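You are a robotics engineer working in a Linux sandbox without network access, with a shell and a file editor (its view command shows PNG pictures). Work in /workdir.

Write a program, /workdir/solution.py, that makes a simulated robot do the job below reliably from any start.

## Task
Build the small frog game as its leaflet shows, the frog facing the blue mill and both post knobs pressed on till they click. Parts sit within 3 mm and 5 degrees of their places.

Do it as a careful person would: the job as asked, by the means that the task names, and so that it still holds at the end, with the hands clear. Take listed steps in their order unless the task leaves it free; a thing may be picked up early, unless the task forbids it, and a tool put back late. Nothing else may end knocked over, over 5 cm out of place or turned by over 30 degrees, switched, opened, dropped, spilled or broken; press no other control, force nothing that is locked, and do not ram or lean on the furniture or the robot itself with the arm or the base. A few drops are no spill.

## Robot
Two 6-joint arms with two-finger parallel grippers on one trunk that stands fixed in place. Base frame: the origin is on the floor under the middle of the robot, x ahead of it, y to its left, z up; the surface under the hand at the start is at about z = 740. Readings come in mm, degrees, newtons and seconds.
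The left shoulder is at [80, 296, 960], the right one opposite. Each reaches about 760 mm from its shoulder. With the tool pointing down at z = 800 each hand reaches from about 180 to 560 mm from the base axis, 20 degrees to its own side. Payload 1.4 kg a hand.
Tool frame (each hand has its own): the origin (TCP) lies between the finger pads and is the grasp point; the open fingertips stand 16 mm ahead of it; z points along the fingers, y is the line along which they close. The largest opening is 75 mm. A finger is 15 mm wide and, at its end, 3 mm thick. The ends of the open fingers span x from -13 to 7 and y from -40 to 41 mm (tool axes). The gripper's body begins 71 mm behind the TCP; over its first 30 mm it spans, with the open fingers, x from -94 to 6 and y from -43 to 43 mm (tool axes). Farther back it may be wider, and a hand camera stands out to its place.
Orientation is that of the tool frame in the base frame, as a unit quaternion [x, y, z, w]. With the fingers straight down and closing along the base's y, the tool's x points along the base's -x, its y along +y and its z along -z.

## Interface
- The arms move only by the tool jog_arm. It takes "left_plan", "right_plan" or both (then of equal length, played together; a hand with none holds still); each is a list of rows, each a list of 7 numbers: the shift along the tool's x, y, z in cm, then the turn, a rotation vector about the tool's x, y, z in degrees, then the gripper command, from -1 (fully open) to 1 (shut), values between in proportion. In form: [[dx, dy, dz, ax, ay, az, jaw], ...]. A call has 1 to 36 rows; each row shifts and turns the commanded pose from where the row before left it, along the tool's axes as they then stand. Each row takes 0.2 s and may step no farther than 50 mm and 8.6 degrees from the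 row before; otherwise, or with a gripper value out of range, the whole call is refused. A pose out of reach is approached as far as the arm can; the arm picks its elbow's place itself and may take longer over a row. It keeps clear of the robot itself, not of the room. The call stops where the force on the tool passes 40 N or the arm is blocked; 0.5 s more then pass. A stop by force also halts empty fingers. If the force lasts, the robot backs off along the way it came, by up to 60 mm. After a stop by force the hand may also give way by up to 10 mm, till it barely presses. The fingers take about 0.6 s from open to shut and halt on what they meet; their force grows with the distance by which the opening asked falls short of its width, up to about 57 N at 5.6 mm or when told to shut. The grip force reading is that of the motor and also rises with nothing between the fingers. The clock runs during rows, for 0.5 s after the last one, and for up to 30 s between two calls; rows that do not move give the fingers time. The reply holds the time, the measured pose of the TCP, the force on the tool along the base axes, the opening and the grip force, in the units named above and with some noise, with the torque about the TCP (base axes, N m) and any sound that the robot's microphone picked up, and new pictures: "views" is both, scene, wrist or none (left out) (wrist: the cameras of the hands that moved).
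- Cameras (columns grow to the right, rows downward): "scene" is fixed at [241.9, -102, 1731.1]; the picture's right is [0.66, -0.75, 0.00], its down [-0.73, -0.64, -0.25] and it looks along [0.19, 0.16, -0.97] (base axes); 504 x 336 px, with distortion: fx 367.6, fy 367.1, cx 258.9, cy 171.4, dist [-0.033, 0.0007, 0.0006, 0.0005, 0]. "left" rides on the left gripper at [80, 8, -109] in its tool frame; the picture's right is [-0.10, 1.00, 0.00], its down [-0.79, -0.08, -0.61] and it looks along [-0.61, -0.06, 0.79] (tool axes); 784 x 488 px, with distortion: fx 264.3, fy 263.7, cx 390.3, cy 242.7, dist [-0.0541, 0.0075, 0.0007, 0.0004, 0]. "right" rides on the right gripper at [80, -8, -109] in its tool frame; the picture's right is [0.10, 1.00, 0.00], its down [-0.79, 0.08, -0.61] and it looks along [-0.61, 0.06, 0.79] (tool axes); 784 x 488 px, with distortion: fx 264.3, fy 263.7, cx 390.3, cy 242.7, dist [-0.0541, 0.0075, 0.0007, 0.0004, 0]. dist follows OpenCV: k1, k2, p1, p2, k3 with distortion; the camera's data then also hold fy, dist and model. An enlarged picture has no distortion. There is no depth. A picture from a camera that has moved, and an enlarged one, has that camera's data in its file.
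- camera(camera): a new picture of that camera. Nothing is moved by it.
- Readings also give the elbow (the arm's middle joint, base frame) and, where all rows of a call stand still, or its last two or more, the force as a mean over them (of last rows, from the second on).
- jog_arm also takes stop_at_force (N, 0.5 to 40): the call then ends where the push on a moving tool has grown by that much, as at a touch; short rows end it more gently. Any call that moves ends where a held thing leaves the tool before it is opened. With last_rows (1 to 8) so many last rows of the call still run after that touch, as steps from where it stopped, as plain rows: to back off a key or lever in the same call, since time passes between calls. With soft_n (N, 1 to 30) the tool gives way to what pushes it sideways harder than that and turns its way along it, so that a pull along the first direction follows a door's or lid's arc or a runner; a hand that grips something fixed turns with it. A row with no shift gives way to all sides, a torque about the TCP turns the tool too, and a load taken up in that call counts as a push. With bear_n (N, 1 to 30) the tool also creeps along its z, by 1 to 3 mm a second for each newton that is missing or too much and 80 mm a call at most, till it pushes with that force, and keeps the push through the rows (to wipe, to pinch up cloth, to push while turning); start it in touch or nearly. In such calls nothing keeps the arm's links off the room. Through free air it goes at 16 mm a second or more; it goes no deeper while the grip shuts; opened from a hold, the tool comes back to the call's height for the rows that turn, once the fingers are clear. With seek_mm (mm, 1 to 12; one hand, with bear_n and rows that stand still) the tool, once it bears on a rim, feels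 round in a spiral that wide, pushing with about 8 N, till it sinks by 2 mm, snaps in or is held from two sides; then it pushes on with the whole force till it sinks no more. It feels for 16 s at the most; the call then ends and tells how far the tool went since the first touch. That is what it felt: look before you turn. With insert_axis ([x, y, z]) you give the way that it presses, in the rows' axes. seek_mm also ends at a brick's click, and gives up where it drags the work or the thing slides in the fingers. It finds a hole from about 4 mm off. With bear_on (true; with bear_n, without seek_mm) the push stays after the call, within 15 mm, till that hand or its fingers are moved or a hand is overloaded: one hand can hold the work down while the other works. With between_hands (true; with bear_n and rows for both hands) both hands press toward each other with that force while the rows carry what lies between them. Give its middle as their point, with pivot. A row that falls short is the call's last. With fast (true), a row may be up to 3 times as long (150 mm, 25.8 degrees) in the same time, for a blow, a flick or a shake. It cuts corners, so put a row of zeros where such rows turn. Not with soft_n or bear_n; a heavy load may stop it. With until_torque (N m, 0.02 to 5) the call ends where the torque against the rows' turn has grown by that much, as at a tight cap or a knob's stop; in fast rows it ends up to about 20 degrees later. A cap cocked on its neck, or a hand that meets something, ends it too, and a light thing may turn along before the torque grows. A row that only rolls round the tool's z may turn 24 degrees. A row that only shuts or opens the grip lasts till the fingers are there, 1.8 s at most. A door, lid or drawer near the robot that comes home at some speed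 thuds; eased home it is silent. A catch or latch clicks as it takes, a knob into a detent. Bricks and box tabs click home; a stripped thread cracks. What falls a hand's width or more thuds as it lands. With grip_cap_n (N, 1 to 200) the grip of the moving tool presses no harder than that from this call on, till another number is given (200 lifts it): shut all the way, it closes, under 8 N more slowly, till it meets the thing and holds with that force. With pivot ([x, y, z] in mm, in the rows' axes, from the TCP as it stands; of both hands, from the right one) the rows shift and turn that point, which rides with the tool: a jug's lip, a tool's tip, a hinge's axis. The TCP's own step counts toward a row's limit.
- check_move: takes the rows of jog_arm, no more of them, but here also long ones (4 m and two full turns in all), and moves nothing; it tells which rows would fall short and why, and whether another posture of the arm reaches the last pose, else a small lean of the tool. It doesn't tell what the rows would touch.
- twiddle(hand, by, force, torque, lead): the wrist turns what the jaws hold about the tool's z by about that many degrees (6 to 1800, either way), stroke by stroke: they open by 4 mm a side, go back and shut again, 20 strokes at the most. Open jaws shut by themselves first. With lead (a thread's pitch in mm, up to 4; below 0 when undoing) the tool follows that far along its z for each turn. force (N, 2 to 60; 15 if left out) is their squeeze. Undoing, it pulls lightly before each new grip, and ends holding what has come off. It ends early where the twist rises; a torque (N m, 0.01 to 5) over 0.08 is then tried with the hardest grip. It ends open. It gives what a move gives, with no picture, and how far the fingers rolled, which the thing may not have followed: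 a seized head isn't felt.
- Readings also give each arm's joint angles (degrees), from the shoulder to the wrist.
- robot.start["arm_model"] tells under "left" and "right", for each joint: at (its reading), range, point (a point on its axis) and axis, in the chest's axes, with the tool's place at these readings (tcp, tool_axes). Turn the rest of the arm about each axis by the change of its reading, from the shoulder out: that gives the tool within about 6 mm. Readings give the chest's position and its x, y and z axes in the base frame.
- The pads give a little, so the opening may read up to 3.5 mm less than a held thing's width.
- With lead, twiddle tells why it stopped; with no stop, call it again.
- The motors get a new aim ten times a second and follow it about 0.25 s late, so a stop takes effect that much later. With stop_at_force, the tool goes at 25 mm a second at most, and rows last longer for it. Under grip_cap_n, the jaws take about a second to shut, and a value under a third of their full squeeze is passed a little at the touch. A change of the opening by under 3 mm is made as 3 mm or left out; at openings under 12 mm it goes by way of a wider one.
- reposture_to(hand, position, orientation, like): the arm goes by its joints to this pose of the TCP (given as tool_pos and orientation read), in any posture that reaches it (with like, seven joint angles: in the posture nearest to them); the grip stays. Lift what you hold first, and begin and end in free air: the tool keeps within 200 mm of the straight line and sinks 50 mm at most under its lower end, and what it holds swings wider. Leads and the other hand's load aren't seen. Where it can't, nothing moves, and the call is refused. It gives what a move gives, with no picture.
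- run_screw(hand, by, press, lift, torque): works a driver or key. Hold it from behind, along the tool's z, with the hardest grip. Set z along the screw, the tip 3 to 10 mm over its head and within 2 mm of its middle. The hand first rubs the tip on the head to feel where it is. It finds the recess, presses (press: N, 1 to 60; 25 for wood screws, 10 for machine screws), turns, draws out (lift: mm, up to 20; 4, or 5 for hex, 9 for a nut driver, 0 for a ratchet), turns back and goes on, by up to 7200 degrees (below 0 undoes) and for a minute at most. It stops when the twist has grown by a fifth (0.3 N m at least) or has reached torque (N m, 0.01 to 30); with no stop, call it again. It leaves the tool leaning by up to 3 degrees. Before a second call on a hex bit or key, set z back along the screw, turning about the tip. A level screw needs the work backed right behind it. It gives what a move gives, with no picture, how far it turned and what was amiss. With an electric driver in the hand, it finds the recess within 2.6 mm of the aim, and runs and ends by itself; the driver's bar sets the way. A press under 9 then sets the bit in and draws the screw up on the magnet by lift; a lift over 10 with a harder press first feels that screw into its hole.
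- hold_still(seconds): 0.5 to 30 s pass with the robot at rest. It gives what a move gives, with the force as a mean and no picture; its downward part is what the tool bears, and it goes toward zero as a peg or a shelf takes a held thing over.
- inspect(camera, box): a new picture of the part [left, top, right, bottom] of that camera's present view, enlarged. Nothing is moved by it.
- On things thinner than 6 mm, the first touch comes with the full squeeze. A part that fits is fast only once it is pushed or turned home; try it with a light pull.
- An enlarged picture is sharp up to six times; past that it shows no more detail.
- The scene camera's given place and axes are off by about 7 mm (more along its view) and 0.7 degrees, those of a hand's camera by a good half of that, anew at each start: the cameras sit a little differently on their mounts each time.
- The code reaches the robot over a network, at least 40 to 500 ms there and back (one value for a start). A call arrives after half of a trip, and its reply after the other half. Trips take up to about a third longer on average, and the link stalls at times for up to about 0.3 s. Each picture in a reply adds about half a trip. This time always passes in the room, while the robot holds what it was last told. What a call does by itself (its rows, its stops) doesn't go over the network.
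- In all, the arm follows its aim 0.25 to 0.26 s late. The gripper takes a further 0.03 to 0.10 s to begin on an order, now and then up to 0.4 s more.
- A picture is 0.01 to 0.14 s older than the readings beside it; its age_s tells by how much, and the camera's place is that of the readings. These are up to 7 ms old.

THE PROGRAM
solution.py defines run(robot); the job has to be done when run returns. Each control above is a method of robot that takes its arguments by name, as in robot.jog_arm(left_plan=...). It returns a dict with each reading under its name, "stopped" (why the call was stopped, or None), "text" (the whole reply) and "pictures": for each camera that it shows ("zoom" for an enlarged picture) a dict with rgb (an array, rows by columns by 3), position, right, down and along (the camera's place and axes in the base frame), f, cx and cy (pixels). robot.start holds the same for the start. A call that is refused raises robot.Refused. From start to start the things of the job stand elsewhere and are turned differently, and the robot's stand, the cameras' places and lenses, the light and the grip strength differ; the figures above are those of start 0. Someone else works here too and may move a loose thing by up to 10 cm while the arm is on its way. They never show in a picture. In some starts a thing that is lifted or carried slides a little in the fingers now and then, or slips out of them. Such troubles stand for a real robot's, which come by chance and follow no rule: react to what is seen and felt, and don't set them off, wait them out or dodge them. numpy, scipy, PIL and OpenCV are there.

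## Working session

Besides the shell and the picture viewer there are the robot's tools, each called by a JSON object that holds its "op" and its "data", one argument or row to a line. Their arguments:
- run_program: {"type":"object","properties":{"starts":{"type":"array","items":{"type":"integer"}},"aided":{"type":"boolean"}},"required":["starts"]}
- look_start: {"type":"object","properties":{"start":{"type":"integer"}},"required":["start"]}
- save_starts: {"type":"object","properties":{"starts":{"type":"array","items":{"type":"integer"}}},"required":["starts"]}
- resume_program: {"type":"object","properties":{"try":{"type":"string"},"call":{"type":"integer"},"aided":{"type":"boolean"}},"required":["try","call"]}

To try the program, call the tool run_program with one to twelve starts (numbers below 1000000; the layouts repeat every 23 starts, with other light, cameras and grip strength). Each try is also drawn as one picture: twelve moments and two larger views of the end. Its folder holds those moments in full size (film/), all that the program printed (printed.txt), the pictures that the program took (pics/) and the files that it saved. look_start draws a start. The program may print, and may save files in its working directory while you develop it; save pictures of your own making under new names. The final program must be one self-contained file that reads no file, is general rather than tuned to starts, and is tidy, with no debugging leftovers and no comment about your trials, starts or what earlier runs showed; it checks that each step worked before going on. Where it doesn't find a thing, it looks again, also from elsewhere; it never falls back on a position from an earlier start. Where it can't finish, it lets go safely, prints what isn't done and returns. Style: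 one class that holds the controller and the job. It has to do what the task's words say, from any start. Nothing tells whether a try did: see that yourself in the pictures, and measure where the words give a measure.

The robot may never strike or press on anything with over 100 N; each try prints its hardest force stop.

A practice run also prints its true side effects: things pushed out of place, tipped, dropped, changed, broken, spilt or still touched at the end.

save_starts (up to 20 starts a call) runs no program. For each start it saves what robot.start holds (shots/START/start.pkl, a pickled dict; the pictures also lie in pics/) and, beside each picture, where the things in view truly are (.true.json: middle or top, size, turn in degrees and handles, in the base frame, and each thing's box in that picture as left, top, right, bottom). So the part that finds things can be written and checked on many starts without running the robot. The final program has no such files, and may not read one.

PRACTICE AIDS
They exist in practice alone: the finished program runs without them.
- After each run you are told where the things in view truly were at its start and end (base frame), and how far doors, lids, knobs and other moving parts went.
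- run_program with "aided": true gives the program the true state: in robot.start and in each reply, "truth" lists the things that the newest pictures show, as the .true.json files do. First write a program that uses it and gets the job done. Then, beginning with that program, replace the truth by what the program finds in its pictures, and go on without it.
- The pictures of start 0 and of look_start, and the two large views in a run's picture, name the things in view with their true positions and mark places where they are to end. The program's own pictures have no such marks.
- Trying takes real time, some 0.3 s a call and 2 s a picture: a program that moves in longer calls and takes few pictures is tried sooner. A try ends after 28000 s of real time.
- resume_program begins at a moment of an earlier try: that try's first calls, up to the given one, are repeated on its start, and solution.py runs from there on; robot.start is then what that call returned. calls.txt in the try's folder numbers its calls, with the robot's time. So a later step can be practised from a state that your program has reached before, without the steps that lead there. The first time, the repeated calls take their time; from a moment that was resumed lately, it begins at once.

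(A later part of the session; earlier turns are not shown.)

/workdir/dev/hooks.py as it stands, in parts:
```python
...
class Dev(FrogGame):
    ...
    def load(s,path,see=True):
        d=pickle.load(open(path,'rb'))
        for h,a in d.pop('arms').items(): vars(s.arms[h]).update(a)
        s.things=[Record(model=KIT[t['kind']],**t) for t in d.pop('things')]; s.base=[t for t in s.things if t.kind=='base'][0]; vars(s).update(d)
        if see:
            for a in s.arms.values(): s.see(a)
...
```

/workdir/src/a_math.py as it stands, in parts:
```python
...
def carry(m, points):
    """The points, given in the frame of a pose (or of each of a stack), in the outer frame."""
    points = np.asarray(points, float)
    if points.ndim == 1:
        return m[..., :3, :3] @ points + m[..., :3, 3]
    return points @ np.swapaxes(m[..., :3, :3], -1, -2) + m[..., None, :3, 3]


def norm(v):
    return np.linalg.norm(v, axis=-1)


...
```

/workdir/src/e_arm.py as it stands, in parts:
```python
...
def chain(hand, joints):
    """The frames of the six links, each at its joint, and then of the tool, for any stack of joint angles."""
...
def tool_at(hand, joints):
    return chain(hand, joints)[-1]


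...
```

```bash
cd /workdir && export OMP_NUM_THREADS=1 && cat > dev/t36.py <<'E'
exec(open('/workdir/dev/lib.py').read())
from scipy.optimize import differential_evolution
B,F=pickle.load(open('dev/body.pkl','rb')); F=F[tool_at('right',F)[:,0,3]<360][::2]
PT=[(1,(0,0,180)),(2,(0,0,0)),(2,(0,0,85)),(2,(0,0,170)),(3,(0,0,0)),(4,(0,0,0)),(6,(-44,0,-90)),(6,(70,-8,-109)),(6,(-5,0,-10))]
def pts(J):
    fr=chain('right',J); return np.stack([carry(fr[k],p) for k,p in PT],1)
PB,PF=pts(B),pts(F); print(len(PB),len(PF))
def clear(P,v):
    Q=P.copy(); Q[...,1]=np.abs(Q[...,1]); rad=np.array([v[6],v[6],v[6],v[6],v[7],v[7],v[8],v[9],v[10]])
    d=np.minimum(norm(np.maximum(Q-v[:3],0)),norm(np.maximum(Q-v[3:6],0)))-rad
    return d
def loss(v):
    b=clear(PB,v).min(1); f=clear(PF,v).min(1)
    return (np.maximum(b,0)**1.3).sum()*2+(np.maximum(-f,0)**1.3).sum()*0.5
r=differential_evolution(loss,[(40,200),(250,450),(700,1100),(0,200),(30,300),(900,1400),(20,90),(20,90),(20,110),(10,110),(10,90)],seed=0,maxiter=120,popsize=12,tol=1e-4)
print(r.fun,r.x.round()); d=clear(PB,r.x); print(np.c_[d.min(1).round(),d.argmin(1),B.round()][np.argsort(-d.min(1))][:14]); print(np.sort(clear(PF,r.x).min(1))[:40:2].round(), np.bincount(d.argmin(1)))
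E
time python3 dev/t36.py
```

```text
43 1932
181.7609799919329 [ 167.  411.  849.   30.  288. 1022.   90.   42.   77.   27.   44.]
[[   7.    6.   76.   34.   83.   55.   30.  -80.]
 [   5.    8.   54.    9.  123.   27.  -21.  -42.]
 [   2.    5.   85.   -9.  132.   83.   34.  -88.]
 [   1.    6.   73.   18.  104.   51.    9.  -73.]
 [   1.    0.  -50.  -32.  132.   52.  -51.    2.]
 [   1.    6.   70.   35.   88.   26.    2.  -88.]
 [   1.    8.   60.   25.  109.   82.   38.   44.]
 [   0.    7.   48.   22.  108.   51.   35.   62.]
 [   0.    0.   16.  -36.  135.   85.   42. -100.]
 [   0.    6.  -53.   34.  116.   55.  -21.   74.]
 [  -1.    8.   71.   18.  106.   35.   21.  108.]
 [  -1.    6.   66.   24.  105.   85.   24.  -95.]
 [  -2.    6.   56.   33.  111.   19.  -16.  105.]
 [  -2.    7.   65.    5.  123.   46.   44.   79.]]
[-16. -10.  -9.  -7.  -7.  -6.  -5.  -5.  -3.  -3.  -2.  -1.   0.   0.   1.   1.   2.   2.   3.   3.] [ 2  0  0  0  0  1 18 10 12]
real	0m16.963s
user	0m16.885s
sys	0m0.068s
```

```bash
cd /workdir; wc -l src/*.py dev/*.py | tail -70; cat build.sh; cat src/a_math.py src/e_arm.py
```

```text
    95 src/a_math.py
   167 src/b_shapes.py
   217 src/c_kit.py
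   166 src/d_vision.py
    90 src/e_arm.py
   225 src/f_find.py
   402 src/g_robot.py
   118 src/h_map.py
   137 src/i_plan.py
   224 src/j_hands.py
   108 dev/basic.py
    20 dev/e1.py
    41 dev/e2.py
    57 dev/e3.py
    30 dev/e4.py
    10 dev/e5.py
    16 dev/e6.py
    12 dev/e7.py
    13 dev/e8.py
    25 dev/fake.py
    45 dev/hooks.py
    10 dev/lay.py
    44 dev/lib.py
    51 dev/models.py
    13 dev/mont.py
    14 dev/r2.py
     3 dev/reach.py
    22 dev/rect.py
     8 dev/sh.py
    12 dev/t1.py
    10 dev/t10.py
    19 dev/t11.py
    23 dev/t12.py
    39 dev/t13.py
    29 dev/t14.py
    22 dev/t15.py
     7 dev/t16.py
     9 dev/t17.py
     4 dev/t18.py
    18 dev/t19.py
    15 dev/t2.py
    14 dev/t20.py
    37 dev/t21.py
    22 dev/t22.py
    11 dev/t23.py
    15 dev/t24.py
    24 dev/t25.py
    14 dev/t26.py
    27 dev/t27.py
    28 dev/t28.py
     5 dev/t29.py
    14 dev/t3.py
    12 dev/t30.py
    14 dev/t31.py
    13 dev/t32.py
     7 dev/t33.py
    46 dev/t34.py
    12 dev/t35.py
    16 dev/t36.py
    20 dev/t4.py
    25 dev/t5.py
    22 dev/t6.py
     9 dev/t7.py
    29 dev/t8.py
    19 dev/t9.py
    71 dev/tools.py
  3116 total
#!/bin/bash
# usage: build.sh [dev tail file]
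cd /workdir; python3 - "$@" <<'P'
import sys,glob
parts=[open(f).read().strip('\n') for f in sorted(glob.glob('src/*.py'))+sys.argv[1:]]
out=parts[0]
for p in parts[1:]: out+=('\n\n' if p.startswith('    ') else '\n\n\n')+p
open('solution.py','w').write(out+'\n')
P
"""Builds the small frog game in the leaflet's order.

Every part and the game's base are described by a model made of convex pieces. The hand cameras
fit these models to the edges in their pictures, which tells where the hand, the part in it and the
part's seat truly are. Lengths are in mm and angles in degrees; a pose is a 4 x 4 matrix.
"""
import functools
import itertools
from types import SimpleNamespace as Record

import cv2
import numpy as np
from scipy import ndimage
from scipy.linalg import block_diag
from scipy.optimize import least_squares
from scipy.spatial import ConvexHull
from scipy.spatial.transform import Rotation

X, Y, Z = np.eye(3)


# ---------------------------------------------------------------- poses

def turn(vector):
    """Rotation matrix (or a stack of them) of a rotation vector in degrees."""
    return Rotation.from_rotvec(np.array(vector, float), degrees=True).as_matrix()


def turn_of(matrix):
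    """Rotation vector in degrees of a rotation matrix or a pose."""
    axes = matrix[..., :3, :3]
    return Rotation.from_matrix(np.array(axes).reshape(-1, 3, 3)).as_rotvec(degrees=True).reshape(axes.shape[:-1])


def pose(place=(0, 0, 0), axes=np.eye(3)):
    out = np.zeros(np.broadcast_shapes(np.shape(place)[:-1], np.shape(axes)[:-2]) + (4, 4))
    out[..., :3, :3], out[..., :3, 3], out[..., 3, 3] = axes, place, 1
    return out


def spin(vector):
    return pose(axes=turn(vector))


def inverse(m):
    axes = np.swapaxes(m[..., :3, :3], -1, -2)
    return pose(-(axes @ m[..., :3, 3:])[..., 0], axes)


def carry(m, points):
    """The points, given in the frame of a pose (or of each of a stack), in the outer frame."""
    points = np.asarray(points, float)
    if points.ndim == 1:
        return m[..., :3, :3] @ points + m[..., :3, 3]
    return points @ np.swapaxes(m[..., :3, :3], -1, -2) + m[..., None, :3, 3]


def norm(v):
    return np.linalg.norm(v, axis=-1)


def unit(v):
    return v / np.maximum(norm(v), 1e-9)[..., None]


def offset(a, b):
    """Shift and turn that take pose a to pose b, in the outer axes, as six numbers."""
    return np.concatenate([b[..., :3, 3] - a[..., :3, 3],
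                           turn_of(b[..., :3, :3] @ np.swapaxes(a[..., :3, :3], -1, -2))], -1)


def moved(m, step):
    """The pose after a shift and a turn about its own origin, both in the outer axes."""
    step = np.asarray(step, float)
    return pose(m[..., :3, 3] + step[..., :3], turn(step[..., 3:]) @ m[..., :3, :3])


def apart(a, b):
    """Distance and angle between two poses."""
    step = offset(a, b)
    return norm(step[..., :3]), norm(step[..., 3:])


def between(a, b, shares):
    return moved(a, np.asarray(shares)[..., None] * offset(a, b))


def raised(m, height):
    return pose(height * Z) @ m



def heading(m):
    """The angle of the pose's x axis about the vertical."""
    return np.degrees(np.arctan2(m[1, 0], m[0, 0]))
# ---------------------------------------------------------------- arms

HANDS = ("left", "right")
SHOULDER = {"left": np.array([60.0, 300.0, 960.0]), "right": np.array([60.0, -300.0, 960.0])}
UPPER, FORE, WRIST, BEND = 264.0, 252.3, 74.0, 13.77
LINKS = np.array([(20, 0, 0), (0, 0, UPPER), (0, 0, FORE), (0, 0, WRIST), (0, 0, 0), (44, 0, 166.3)], float)
AXES = np.array([Z, Y, Y, Y, X, Z])
LOWEST = np.array([-140, -60, 8, BEND - 88, -88, -118])
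HIGHEST = np.array([140, 118, 140, BEND + 88, 88, 118])
PLAY = np.array([0.15, 0.04, 0, 0, 0.03, 0.03])


def chain(hand, joints):
    """The frames of the six links, each at its joint, and then of the tool, for any stack of joint angles."""
    frames, end = [], pose(SHOULDER[hand])
    for axis, link, angle in zip(AXES, LINKS, np.moveaxis(np.radians(joints), -1, 0)):
        cross, angle = np.cross(np.eye(3), axis), np.asarray(angle)[..., None, None]
        frames.append(end @ pose(axes=np.eye(3) + np.sin(angle) * cross + (1 - np.cos(angle)) * cross @ cross))
        end = frames[-1] @ pose(link)
    return frames + [end]


def tool_at(hand, joints):
    return chain(hand, joints)[-1]


def joints_for(hand, tool):
    """Joint angles that give the tool poses; NaN where the arm is too short."""
    x, z = tool[..., :3, 0], tool[..., :3, 2]
    wrist = carry(tool, -LINKS[5]) - SHOULDER[hand]
    swing = np.arctan2(wrist[..., 1], wrist[..., 0])
    out, side = (np.stack([np.cos(a), np.sin(a), 0 * a], -1) for a in (swing, swing + np.pi / 2))
    pitch = np.arctan2((z * out).sum(-1), z[..., 2]) % (2 * np.pi)
    level = np.cos(pitch)[..., None] * out - np.sin(pitch)[..., None] * Z
    r, h = norm(wrist[..., :2]) - LINKS[0, 0] - WRIST * np.sin(pitch), wrist[..., 2] - WRIST * np.cos(pitch)
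    cosine = (r * r + h * h - UPPER ** 2 - FORE ** 2) / (2 * UPPER * FORE)
    elbow = np.arccos(np.where(np.abs(cosine) < 1, cosine, np.nan))
    lift = np.arctan2(r, h) - np.arctan2(FORE * np.sin(elbow), UPPER + FORE * np.cos(elbow))
    return np.degrees(np.stack([swing, lift, elbow, pitch - lift - elbow, -np.arcsin(np.clip((z * side).sum(-1), -1, 1)),
                                np.arctan2((x * np.cross(z, level)).sum(-1), (x * level).sum(-1))], -1))


def leeway(joints):
    """How many degrees the joints are inside their ranges. A nearly straight elbow gains little reach for a degree."""
    return np.nan_to_num(np.minimum((joints - LOWEST) * (1, 1, 0.4, 1, 1, 1), HIGHEST - joints), nan=-99).min(-1)


def flex(hand, joints):
    """By how many degrees the links give under their own weight."""
    frames, torques = chain(hand, joints), np.zeros(np.shape(joints))
    for link, middle, kilograms in ((1, (0, 0, 150), 1.2), (2, (0, 0, 140), 0.9), (3, (0, 0, 50), 0.4), (5, (10, 0, 50), 1.0)):
        for k in range(1, link + 1):
            lever = carry(frames[link], middle) - frames[k][..., :3, 3]
            torques[..., k] += (np.cross(lever, -Z * kilograms * 9.81e-3) * (frames[k][..., :3, :3] @ AXES[k])).sum(-1)
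    return torques * (0, 0.05, 0.1, 0.3, 0.8, 0.3)


def footing(hand, errors):
    return moved(pose(SHOULDER[hand]), errors[6:12]) @ pose(-SHOULDER[hand])


def true_tool(hand, errors, joints):
    """Where the tool is at these joint readings. The errors are those of the joints' zeros and of the arm's footing."""
    return footing(hand, errors) @ tool_at(hand, joints + errors[:6] + flex(hand, joints))


def readings_for(hand, errors, tool):
    """The joint readings at which the tool truly has these poses."""
    joints = joints_for(hand, inverse(footing(hand, errors)) @ tool)
    return joints - errors[:6] - flex(hand, np.nan_to_num(joints))


def ease(hand, errors, tools, lift, least=2.5):
    """What it costs the arm to be at each tool pose, to back off from it and to lift from it; infinite where it cannot.

    Joints near their ends cost more, and so does a leaning tool.
    """
    tools, margins = inverse(footing(hand, errors)) @ tools, np.full(tools.shape[:-2], 99.0)
    for outer, inner in ((pose(lift * Z), np.eye(4)), (np.eye(4), np.eye(4)), (np.eye(4), BACK)):
        good = margins > least
        margins[good] = np.minimum(margins[good], leeway(joints_for(hand, outer @ tools[good] @ inner) - errors[:6]))
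    return np.where(margins > least, 2.5 * ramp(margins, 13, 2.5) ** 2 + 1.2 * (1 + tools[..., 2, 2]), np.inf)


def room_between(joints):
    """The room between the two arms, with the joint angles given by hand."""
    left, right = (np.stack([carry(frames[k], point) for k, point in (
        (2, (0, 0, 0)), (2, (0, 0, 85)), (2, (0, 0, 170)), (3, (0, 0, 0)), (4, (0, 0, 0)),
        (6, (-44, 0, -90)), (6, (50, 0, -109)), (6, (-10, 0, -20)))], -2) for frames in (chain(hand, joints[hand]) for hand in HANDS))
    return norm(left[..., :, None, :] - right[..., None, :, :]).min((-1, -2)) - 130
```

```bash
cd /workdir; cat src/g_robot.py
```

```text
# ---------------------------------------------------------------- the controller and the job

FRICTION = np.array([0.17, 0.6, 0.4, 0.3, 0.4, 0.35])       # degrees by which a moving joint trails its aim
PARKED = {"left": np.array([12.0, -12, 100, 80, 0, 0]), "right": np.array([-12.0, -12, 100, 80, 0, 0])}
HOVER = 5.0         # mm over its first touch at which a part is lined up
REGRIP = 4.0        # what putting a part down and taking it anew costs in a plan
BODY = shape([block((-200, 115), (-370, 370), (0, 985), DARK)])


class Trouble(Exception):
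    """A step did not work."""


class FrogGame:
    """Drives the two arms, keeps a map of the table and builds the game."""

    def __init__(self, robot):
        self.robot = robot
        self.random = np.random.default_rng(0)
        self.things = []
        self.base = None
        self.bare = None
        self.lost_at = None
        self.clicked = False
        self.sightings = []
        self.base_moves = []
        self.arms = {hand: Record(name=hand, errors=np.zeros(18), bias=np.zeros(6), sense=np.zeros(6), adrift=True,
                                  jaw=-1.0, held=None, grip=None, width=0.0, lookouts=None) for hand in HANDS}
        self.note(robot.start)
        for arm in self.arms.values():
            view = make_view(robot.start["pictures"][arm.name])
            arm.other = self.arms[HANDS[arm.name == "left"]]
            arm.aim, arm.balance = arm.read, grey_balance(view, arm.read)
            arm.told_mount = arm.mount = inverse(arm.read) @ view.camera

    # ------------------------------------------------------------ moving

    def note(self, reply):
        """Takes the readings of a reply."""
        self.reply = reply
        for hand, arm in self.arms.items():
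            if hand + "_tool_pos" in reply:
                arm.read = pose(reply[hand + "_tool_pos"], Rotation.from_quat(reply[hand + "_orientation"]).as_matrix())
                arm.joints, arm.gap = joints_for(hand, arm.read), reply[hand + "_finger_gap"]
                arm.force, arm.angles = np.array(reply[hand + "_ft_force"]), reply[hand + "_joint angles"]
                if arm.held:
                    arm.held.pose = self.tool(arm) @ arm.grip

    def tool(self, arm, joints=None):
        """The tool's true pose."""
        return true_tool(arm.name, arm.errors, arm.joints if joints is None else joints)

    def joints(self, arm, tools):
        return readings_for(arm.name, arm.errors, tools)

    def play(self, arm, path, **options):
        """Leads the joints through the path, a row a step, aiming ahead by their friction. Tells whether it ran to its end."""
        turned_at, aims = arm.joints, []
        for joints in path:
            moving = np.abs(joints - turned_at) > 0.1
            arm.sense = np.where(moving, np.sign(joints - turned_at), arm.sense)
            turned_at = np.where(moving, joints, turned_at)
            aims.append(tool_at(arm.name, joints + arm.bias + arm.sense * FRICTION))
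        rows = []
        for aim in aims:
            count = int(max(np.array(apart(arm.aim, aim)) / (48, 8.3))) + 1
            for goal in between(arm.aim, aim, np.arange(1, count + 1) / count):
                step, arm.aim = inverse(arm.aim) @ goal, goal
                rows.append([*(step[:3, 3] / 10).tolist(), *turn_of(step).tolist(), arm.jaw])
        for first in range(0, len(rows), 36):
            if not self.jog(arm, rows[first:first + 36], **options):
                return False
        return True

    def jog(self, arm, rows, **options):
        self.note(self.robot.jog_arm(**{arm.name + "_plan": rows}, **options))
        self.clicked |= "click" in self.reply["text"]
        if self.reply["stopped"] or "out of reach" in self.reply["text"]:
            arm.aim, arm.adrift, arm.sense = arm.read, True, np.zeros(6)
            return False
        return True

    def anchor(self, arm):
        """After a stop the robot's aim is not known exactly: sets it anew, to where the arm stands."""
        if arm.adrift:
            try:
                aim = arm.read
                self.note(self.robot.reposture_to(hand=arm.name, position=aim[:3, 3].tolist(), like=list(arm.angles),
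                                                  orientation=Rotation.from_matrix(aim[:3, :3]).as_quat().tolist()))
                arm.aim, arm.adrift, arm.sense = aim, False, np.zeros(6)
            except self.robot.Refused:
                pass

    def learn_bias(self, arm, wanted, rate):
        arm.bias = np.clip(arm.bias + rate * (wanted - arm.joints), -1.5, 1.5)

    def set_gap(self, arm, gap):
        arm.jaw = float(np.clip(1 - 2 * gap / WIDEST, -1, 1))
        self.jog(arm, [[0, 0, 0, 0, 0, 0, arm.jaw]] * 2)

    # ------------------------------------------------------------ keeping clear

    def others(self, thing):
        return [other for other in self.things if other is not thing]

    def room(self, balls, things, beyond=16.0):
        """The least room between each set of balls (..., n, 4) and the things, the table and the trunk, up to beyond."""
        points, radii = balls[..., :3], balls[..., 3]
        room = np.minimum(points[..., 2] - TABLE, beyond + radii)
        low, high = points.reshape(-1, 3).min(0), points.reshape(-1, 3).max(0)
        for thing in things:
            middle, reach = carry(thing.pose, thing.model.middle), thing.model.radius + beyond + radii.max()
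            if norm(middle - np.clip(middle, low, high)) < reach:
                inside = carry(inverse(thing.pose), points)
                near = (np.abs(inside - thing.model.middle) < (thing.model.high - thing.model.middle + beyond + radii[..., None])).all(-1)
                if near.any():
                    room[near] = np.minimum(room[near], distance_to(thing.model, inside[near]))
        room = np.minimum(room, norm(points - np.clip(points, BODY.low, BODY.high)))
        return (room - radii).min(-1)

    def room_on(self, arm, joints):
        """The least room round the arm and its load at each of these postures."""
        load = carry(arm.grip, arm.held.model.skin[::2]) if arm.held else None
        return np.minimum(self.room(hand_at(self.tool(arm, joints), arm.gap, load), self.others(arm.held)),
                          room_between({arm.name: joints, arm.other.name: arm.other.joints}))

    def steps(self, arm, corners, length):
        """Postures along straight joint moves through the corners, so many mm (or a sixth as many degrees) apart."""
        fine = np.vstack([np.linspace(a, b, 40)[:-1] for a, b in zip(corners, corners[1:])] + [corners[-1]])
        tools = tool_at(arm.name, fine)
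        far, angle = apart(tools[:-1], tools[1:])
        way = np.r_[0, np.cumsum(np.maximum(far, 6 * angle) + 1e-6)]
        marks = np.linspace(0, way[-1], int(way[-1] / length) + 2)
        return np.stack([np.interp(marks, way, column) for column in fine.T], 1), marks

    def route(self, arm, goal):
        """Corners of a short joint path to the goal that keeps clear of everything."""
        start = arm.joints
        ends = np.minimum(self.room_on(arm, np.array([start, goal])), 14) - 1.5

        def clear(corners):
            path, marks = self.steps(arm, corners, 9)
            needed = np.minimum(14, np.minimum(ends[0] + 0.12 * marks, ends[1] + 0.12 * (marks[-1] - marks)))
            return (leeway(path) > min(0, *leeway(path[[0, -1]])) - 0.5).all() and all(
                (self.room_on(arm, path[k::4]) >= needed[k::4]).all() for k in range(min(4, len(path))))

        def above(joints, height):
            risen = self.joints(arm, raised(self.tool(arm, joints), height))
            return risen if leeway(risen) > 0 else joints + height * np.array([0, -0.2, 0.12, 0.04, 0, 0])

        heights = sorted(itertools.product((0, 30, 70, 120, 180), repeat=2), key=sum)
        options = [[start, above(start, a), above(goal, b), goal] for a, b in heights]
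        for _ in range(150):
            a, b = self.random.uniform(10, 180, 2)
            wander = self.random.normal(size=(2, 6)) * (5, 4, 4, 5, 8, 10)
            options.append([start, above(start, a) + wander[0] * a / 120, above(goal, b) + wander[1] * b / 120, goal])
        for corners in options:
            if clear(corners):
                return corners
        return None

    def travel(self, arm, goal):
        """Takes the arm to these joint readings through free air."""
        self.anchor(arm)
        if room_between({arm.name: goal, arm.other.name: arm.other.joints}) < 25 and goal is not PARKED[arm.name]:
            self.park(arm.other)
        corners = self.route(arm, goal)
        if corners is None:
            if goal is PARKED[arm.name] or not self.park(arm.other):
                raise Trouble("no clear way for the %s arm" % arm.name)
            return self.travel(arm, goal)
        path, _ = self.steps(arm, corners, 30 if arm.held else 40)
        path = np.vstack([path[:1] + (path[1] - path[0]) / 3, path[1:-1], path[-1:] + (path[-2] - path[-1]) / 4, path[-1:]])
        if not self.play(arm, path):
            raise Trouble("the %s arm was stopped on its way" % arm.name)
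        self.learn_bias(arm, goal, 0.25)

    def park(self, arm):
        """Takes the arm out of the way; tells whether it had to move."""
        away = np.abs(arm.joints - PARKED[arm.name]).max() > 5
        if away:
            self.travel(arm, PARKED[arm.name])
        return away

    def glide(self, arm, goals, step=7.0, **options):
        """Takes the tool through the poses in straight lines, so many mm a row. Tells whether it was not stopped."""
        self.anchor(arm)
        tools = [self.tool(arm)]
        for goal in goals:
            count = int(max(np.array(apart(tools[-1], goal)) / (step, 2.5))) + 1
            tools += list(between(tools[-1], goal, np.arange(1, count + 1) / count))
        path = self.joints(arm, np.array(tools[1:]))
        if leeway(path).min() < -1.5:
            raise Trouble("the %s arm does not reach" % arm.name)
        return self.play(arm, path, **options)

    def home_in(self, arm, goal, way, points, tolerance):
        """Brings the tool to the pose along the way, again and again till the points, in its frame, are in line with their places."""
        for attempt in range(4):
            if not self.glide(arm, [moved(goal, np.r_[-7 * way, 0, 0, 0]), goal], 5):
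                raise Trouble("the %s hand was stopped" % arm.name)
            self.learn_bias(arm, self.joints(arm, goal), 0.6)
            misses = carry(self.tool(arm), points) - carry(goal, points)
            if norm(np.cross(misses, way)).max() < tolerance * (1 + attempt / 4) and np.abs(misses @ way).max() < 3:
                return

    def relax(self, arm):
        """Takes the arm's aim back to where it stands, so that it presses on nothing."""
        self.anchor(arm)
        arm.sense = np.zeros(6)
        self.play(arm, np.array([arm.joints]))

    # ------------------------------------------------------------ looking

    def view_of(self, arm, picture):
        view = make_view(picture, arm.balance)
        view.arm, view.joints, view.sense = arm, joints_for(arm.name, view.camera @ inverse(arm.told_mount)), arm.sense
        view.camera = self.camera(arm, view.joints, view.sense)
        view.hand = [(gripper(round(arm.gap)), inverse(self.mount(arm)))]
        view.like = likeness(view.rgb)
        view.free = np.float32(1 - sheet(view, *view.hand[0], 3))
        return view

    def mount(self, arm, errors=None):
        return arm.mount @ moved(np.eye(4), (arm.errors if errors is None else errors)[12:])

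    def camera(self, arm, joints, sense=0, errors=None):
        """The camera's true pose. The gears' play leaves a link a little behind its motor."""
        errors = arm.errors if errors is None else errors
        return true_tool(arm.name, errors, joints - sense * PLAY) @ self.mount(arm, errors)

    def see(self, arm):
        arm.view = self.view_of(arm, self.robot.camera(camera=arm.name)["pictures"][arm.name])
        return arm.view

    def zoom(self, arm, point, radius):
        """An enlarged picture of a ball round the point."""
        inside = carry(inverse(self.camera(arm, arm.joints)), point)
        wide = arm.view
        half = np.clip(radius * wide.focal[0] * norm(inside) / max(inside[2], 30) ** 2, 41, 240) * wide.size / wide.size[1]
        middle = np.clip(project(wide, inside), half, wide.size - half)
        box = [int(value) for value in (*(middle - half), *(middle + half))]
        return self.view_of(arm, self.robot.inspect(camera=arm.name, box=box)["pictures"]["zoom"])

    def sight(self, view, but=None):
        """The view, its camera's pose and all that may hide something in it."""
        others = [(model, view.camera @ at) for model, at in view.hand]
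        return view, view.camera, others + [(t.model, t.pose) for t in self.things if t is not but]

    def calibrate_mount(self, arm):
        """Finds the camera's place on the hand from the open fingers' outline."""
        self.see(arm)
        model = shape(fingers(arm.gap, FINGER[:3]))
        sights = [(self.zoom(arm, carry(self.tool(arm), (0, 0, -10)), 48), arm.mount, [])]
        starts = [pose((x, y, x * 0.7)) for x in (-7, 0, 7) for y in (-7, 0, 7)]
        rough = max((fit(model, start, sights, 10, (10, 0.4), 500) for start in starts), key=lambda result: result.share)
        if rough.share > 0.25:
            arm.mount = inverse(fit(model, pose(rough.pose[:3, 3]), sights, 3, (8, 0.4), 900).pose) @ arm.mount

    def explain(self, moves):
        """The arms' errors and the base's places that best explain its sightings, if it was moved before these of them."""
        columns = {key: np.array([vars(s)[key] for s in self.sightings]) for key in vars(self.sightings[0])}
        sightings = Record(**columns, place=np.searchsorted(moves, np.arange(len(self.sightings)), "right"))
        groups = [(arm, rows_of(sightings, sightings.hand == hand)) for hand, arm in self.arms.items() if hand in sightings.hand]
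        doubt = np.r_[[1, 1, 1, 2.5, 2.5, 2.5], [12, 5, 5, 0.6, 1.2, 0.5], [1, 1, 1, 0.4, 0.4, 0.4]]
        middle, split = pose(60 * Z), 18 * len(groups)

        def bases(values):
            places = values[split:].reshape(-1, 3)
            return pose(np.c_[places[:, :2], np.full(len(places), TABLE)], turn(places[:, 2:] * Z))

        def misses(values):
            out = []
            for (arm, group), errors in zip(groups, values[:split].reshape(-1, 18)):
                seen = self.camera(arm, group.joints, group.sense, errors) @ group.seen
                out += [(offset(bases(values)[group.place] @ middle, seen @ middle) / np.repeat((0.6, 0.15), 3)).ravel(), errors / doubt]
            return np.concatenate(out)

        firsts = [self.camera(self.arms[s.hand], s.joints) @ s.seen for s in (self.sightings[k] for k in [0, *moves])]
        start = np.r_[np.ravel([arm.errors for arm, _ in groups]), np.ravel([(*at[:2, 3], heading(at)) for at in firsts])]
        solution = least_squares(misses, start, loss="soft_l1", f_scale=2.0, x_scale="jac", max_nfev=14)
        return Record(moves=moves, cost=solution.cost + 60 * len(moves), base=bases(solution.x)[-1],
                      errors=list(zip([arm for arm, _ in groups], solution.x[:split].reshape(-1, 18))))

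    def calibrate(self, view):
        """Uses the base in this view to calibrate the arms, allowing for its having been moved."""
        at = self.find_base(view)
        if at is None:
            return
        self.base = self.base or self.add("base", at)
        self.sightings.append(Record(hand=view.arm.name, joints=view.joints, sense=view.sense, seen=inverse(view.camera) @ at))
        stories = [self.base_moves]
        if self.base_moves:
            stories.append(self.base_moves[:-1])
        if apart(at, self.base.pose)[0] > 12:
            stories.append(self.base_moves + [len(self.sightings) - 1])
        best = min(map(self.explain, stories), key=lambda story: story.cost)
        for arm, errors in best.errors:
            arm.errors = errors
        self.base_moves, self.base.pose = best.moves, best.base
        self.misfit = best.cost  # DEV

    def move_base(self, at):
        for thing in self.things:
            if thing.seat is not None:
                thing.pose = at @ inverse(self.base.pose) @ thing.pose
        self.base.pose = at

    def add(self, kind, at):
        self.things.append(Record(kind=kind, model=KIT[kind], pose=at, seat=None))
        return self.things[-1]

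    def find_base(self, view):
        """The base's pose as this view has it, or None."""
        model, sights = KIT["base"], [(view, view.camera, [o for o in self.sight(view, self.base)[2]])]
        results = []
        for start in ([self.base.pose] if self.base else []) + [None]:
            for at in [start] if start is not None else standing_poses(model, [view], [], 4):
                results += [fit(model, guess, sights, 20) for guess in (at, shifted_to_match(view, model, at, 30))]
            best = max(results, key=lambda result: result.score * result.share)
            if best.share > 0.42 and best.points > 120:
                return fit(model, best.pose, sights, 4, count=1500).pose
        return None

    def lookouts(self, arm):
        """Postures high over the table from which the camera looks down."""
        if arm.lookouts is None:
            joints = self.random.uniform((-65, -15, 40, 5, -45, -110), (65, 65, 125, 90, 45, 110), (60000, 6))
            tools = tool_at(arm.name, joints)
            points = carry(tools, [(0, 62, -68), (0, -62, -68), (-94, 62, -68), (-94, -62, -68), (0, 41, 16), (0, -41, 16), (95, 0, -110)])
            lowest = points[..., 2].min(1)
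            good = (lowest > TABLE + 185) & (lowest < TABLE + 290) & (tools[:, 2, 2] < -0.65)
            good &= (points[..., 0].min(1) > 150) & (points[..., 0].max(1) < 650) & (np.abs(points[..., 1]).max(1) < 480)
            arm.lookouts = joints[good][:1500]
        return arm.lookouts

    def seen_from(self, arm, joints, points):
        """How well each point shows from each posture, from 0 to 1, and the directions in which it is seen."""
        cameras = self.camera(arm, joints)
        inside = carry(inverse(cameras), points)
        pixels = project(arm.view, inside)
        free = sample(cv2.erode(arm.view.free, np.ones((25, 25), np.uint8)), pixels) * within(arm.view, pixels, 35) * (inside[..., 2] > 80)
        ways = unit(points - cameras[:, None, :3, 3])
        return free * ramp(norm(inside), 560, 300) * ramp(-ways[..., 2], 0.45, 0.8), ways

    def tour(self, points, times, weights=1.0, most=8, arms=None):
        """Moves from lookout to lookout till each point has been seen so many times, from different sides.

        At each it yields the arm and how well each point shows from there.
        """
        lacking, earlier = np.full(len(points), float(times)), []
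        for _ in range(most):
            best = None
            for arm in arms or self.arms.values():
                joints = self.lookouts(arm)
                quality, ways = self.seen_from(arm, joints, points)
                gains = np.minimum(quality, lacking)
                for old_quality, old_ways in earlier:
                    gains *= 1 - np.minimum(2 * old_quality, 0.9) * ramp((ways * old_ways).sum(-1), 0.85, 0.97)
                gains = (gains * weights).sum(1) * (1 - 0.002 * np.abs(joints - arm.joints).max(1))
                for k in np.argsort(-gains)[:25]:
                    eye = self.camera(arm, joints[k])[:3, 3]
                    shown = ~np.any([hidden(t.model, carry(inverse(t.pose), eye), carry(inverse(t.pose), points))
                                     for t in self.things if t.model.radius > 80 and t.pose[2, 2] > 0.9] + [quality[k] == 0], 0)
                    gain = gains[k] * (quality[k] * lacking * shown).sum() / max((quality[k] * lacking).sum(), 1e-6)
                    if best is None or gain > best[0]:
                        best = gain, arm, joints[k], quality[k] * shown, ways[k]
            gain, arm, joints, quality, ways = best
            if gain < 0.15:
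                return
            self.travel(arm, joints)
            useful = quality * (lacking > 0.1)
            lacking = np.maximum(lacking - np.minimum(2 * quality, 1), 0)
            earlier.append((quality, ways))
            yield arm, useful

    def survey(self):
        """Calibrates both arms on the base and returns wide views of the whole table."""
        views = []
        grid = table_grid(50).reshape(-1, 3)
        for arm in self.arms.values():
            self.travel(arm, PARKED[arm.name] + (0, 10, -10, -15, 0, 0))
            self.calibrate_mount(arm)
        for arm in self.arms.values():
            self.park(arm.other)
            side = grid[(grid[:, 0] > 180) & (grid[:, 0] < 720) & (np.abs(grid[:, 1] - SHOULDER[arm.name][1] * 0.6) < 290)]
            for _ in self.tour(side, 3, most=6, arms=[arm]):
                views.append(self.see(arm))
                self.calibrate(views[-1])
            if self.base is None:
                continue
            corners = carry(self.base.pose, [(x, y, DECK + 35) for x in (-70, 70) for y in (-70, 50)])
            for _ in self.tour(corners, 7, most=7, arms=[arm]):
                views.append(self.see(arm))
                self.calibrate(views[-1])
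                if sum(s.hand == arm.name for s in self.sightings) >= 7:
                    break
        if self.base is None:
            raise Trouble("the base is not in sight")
        for view in views:
            view.camera = self.camera(view.arm, view.joints, view.sense)
        return views
```

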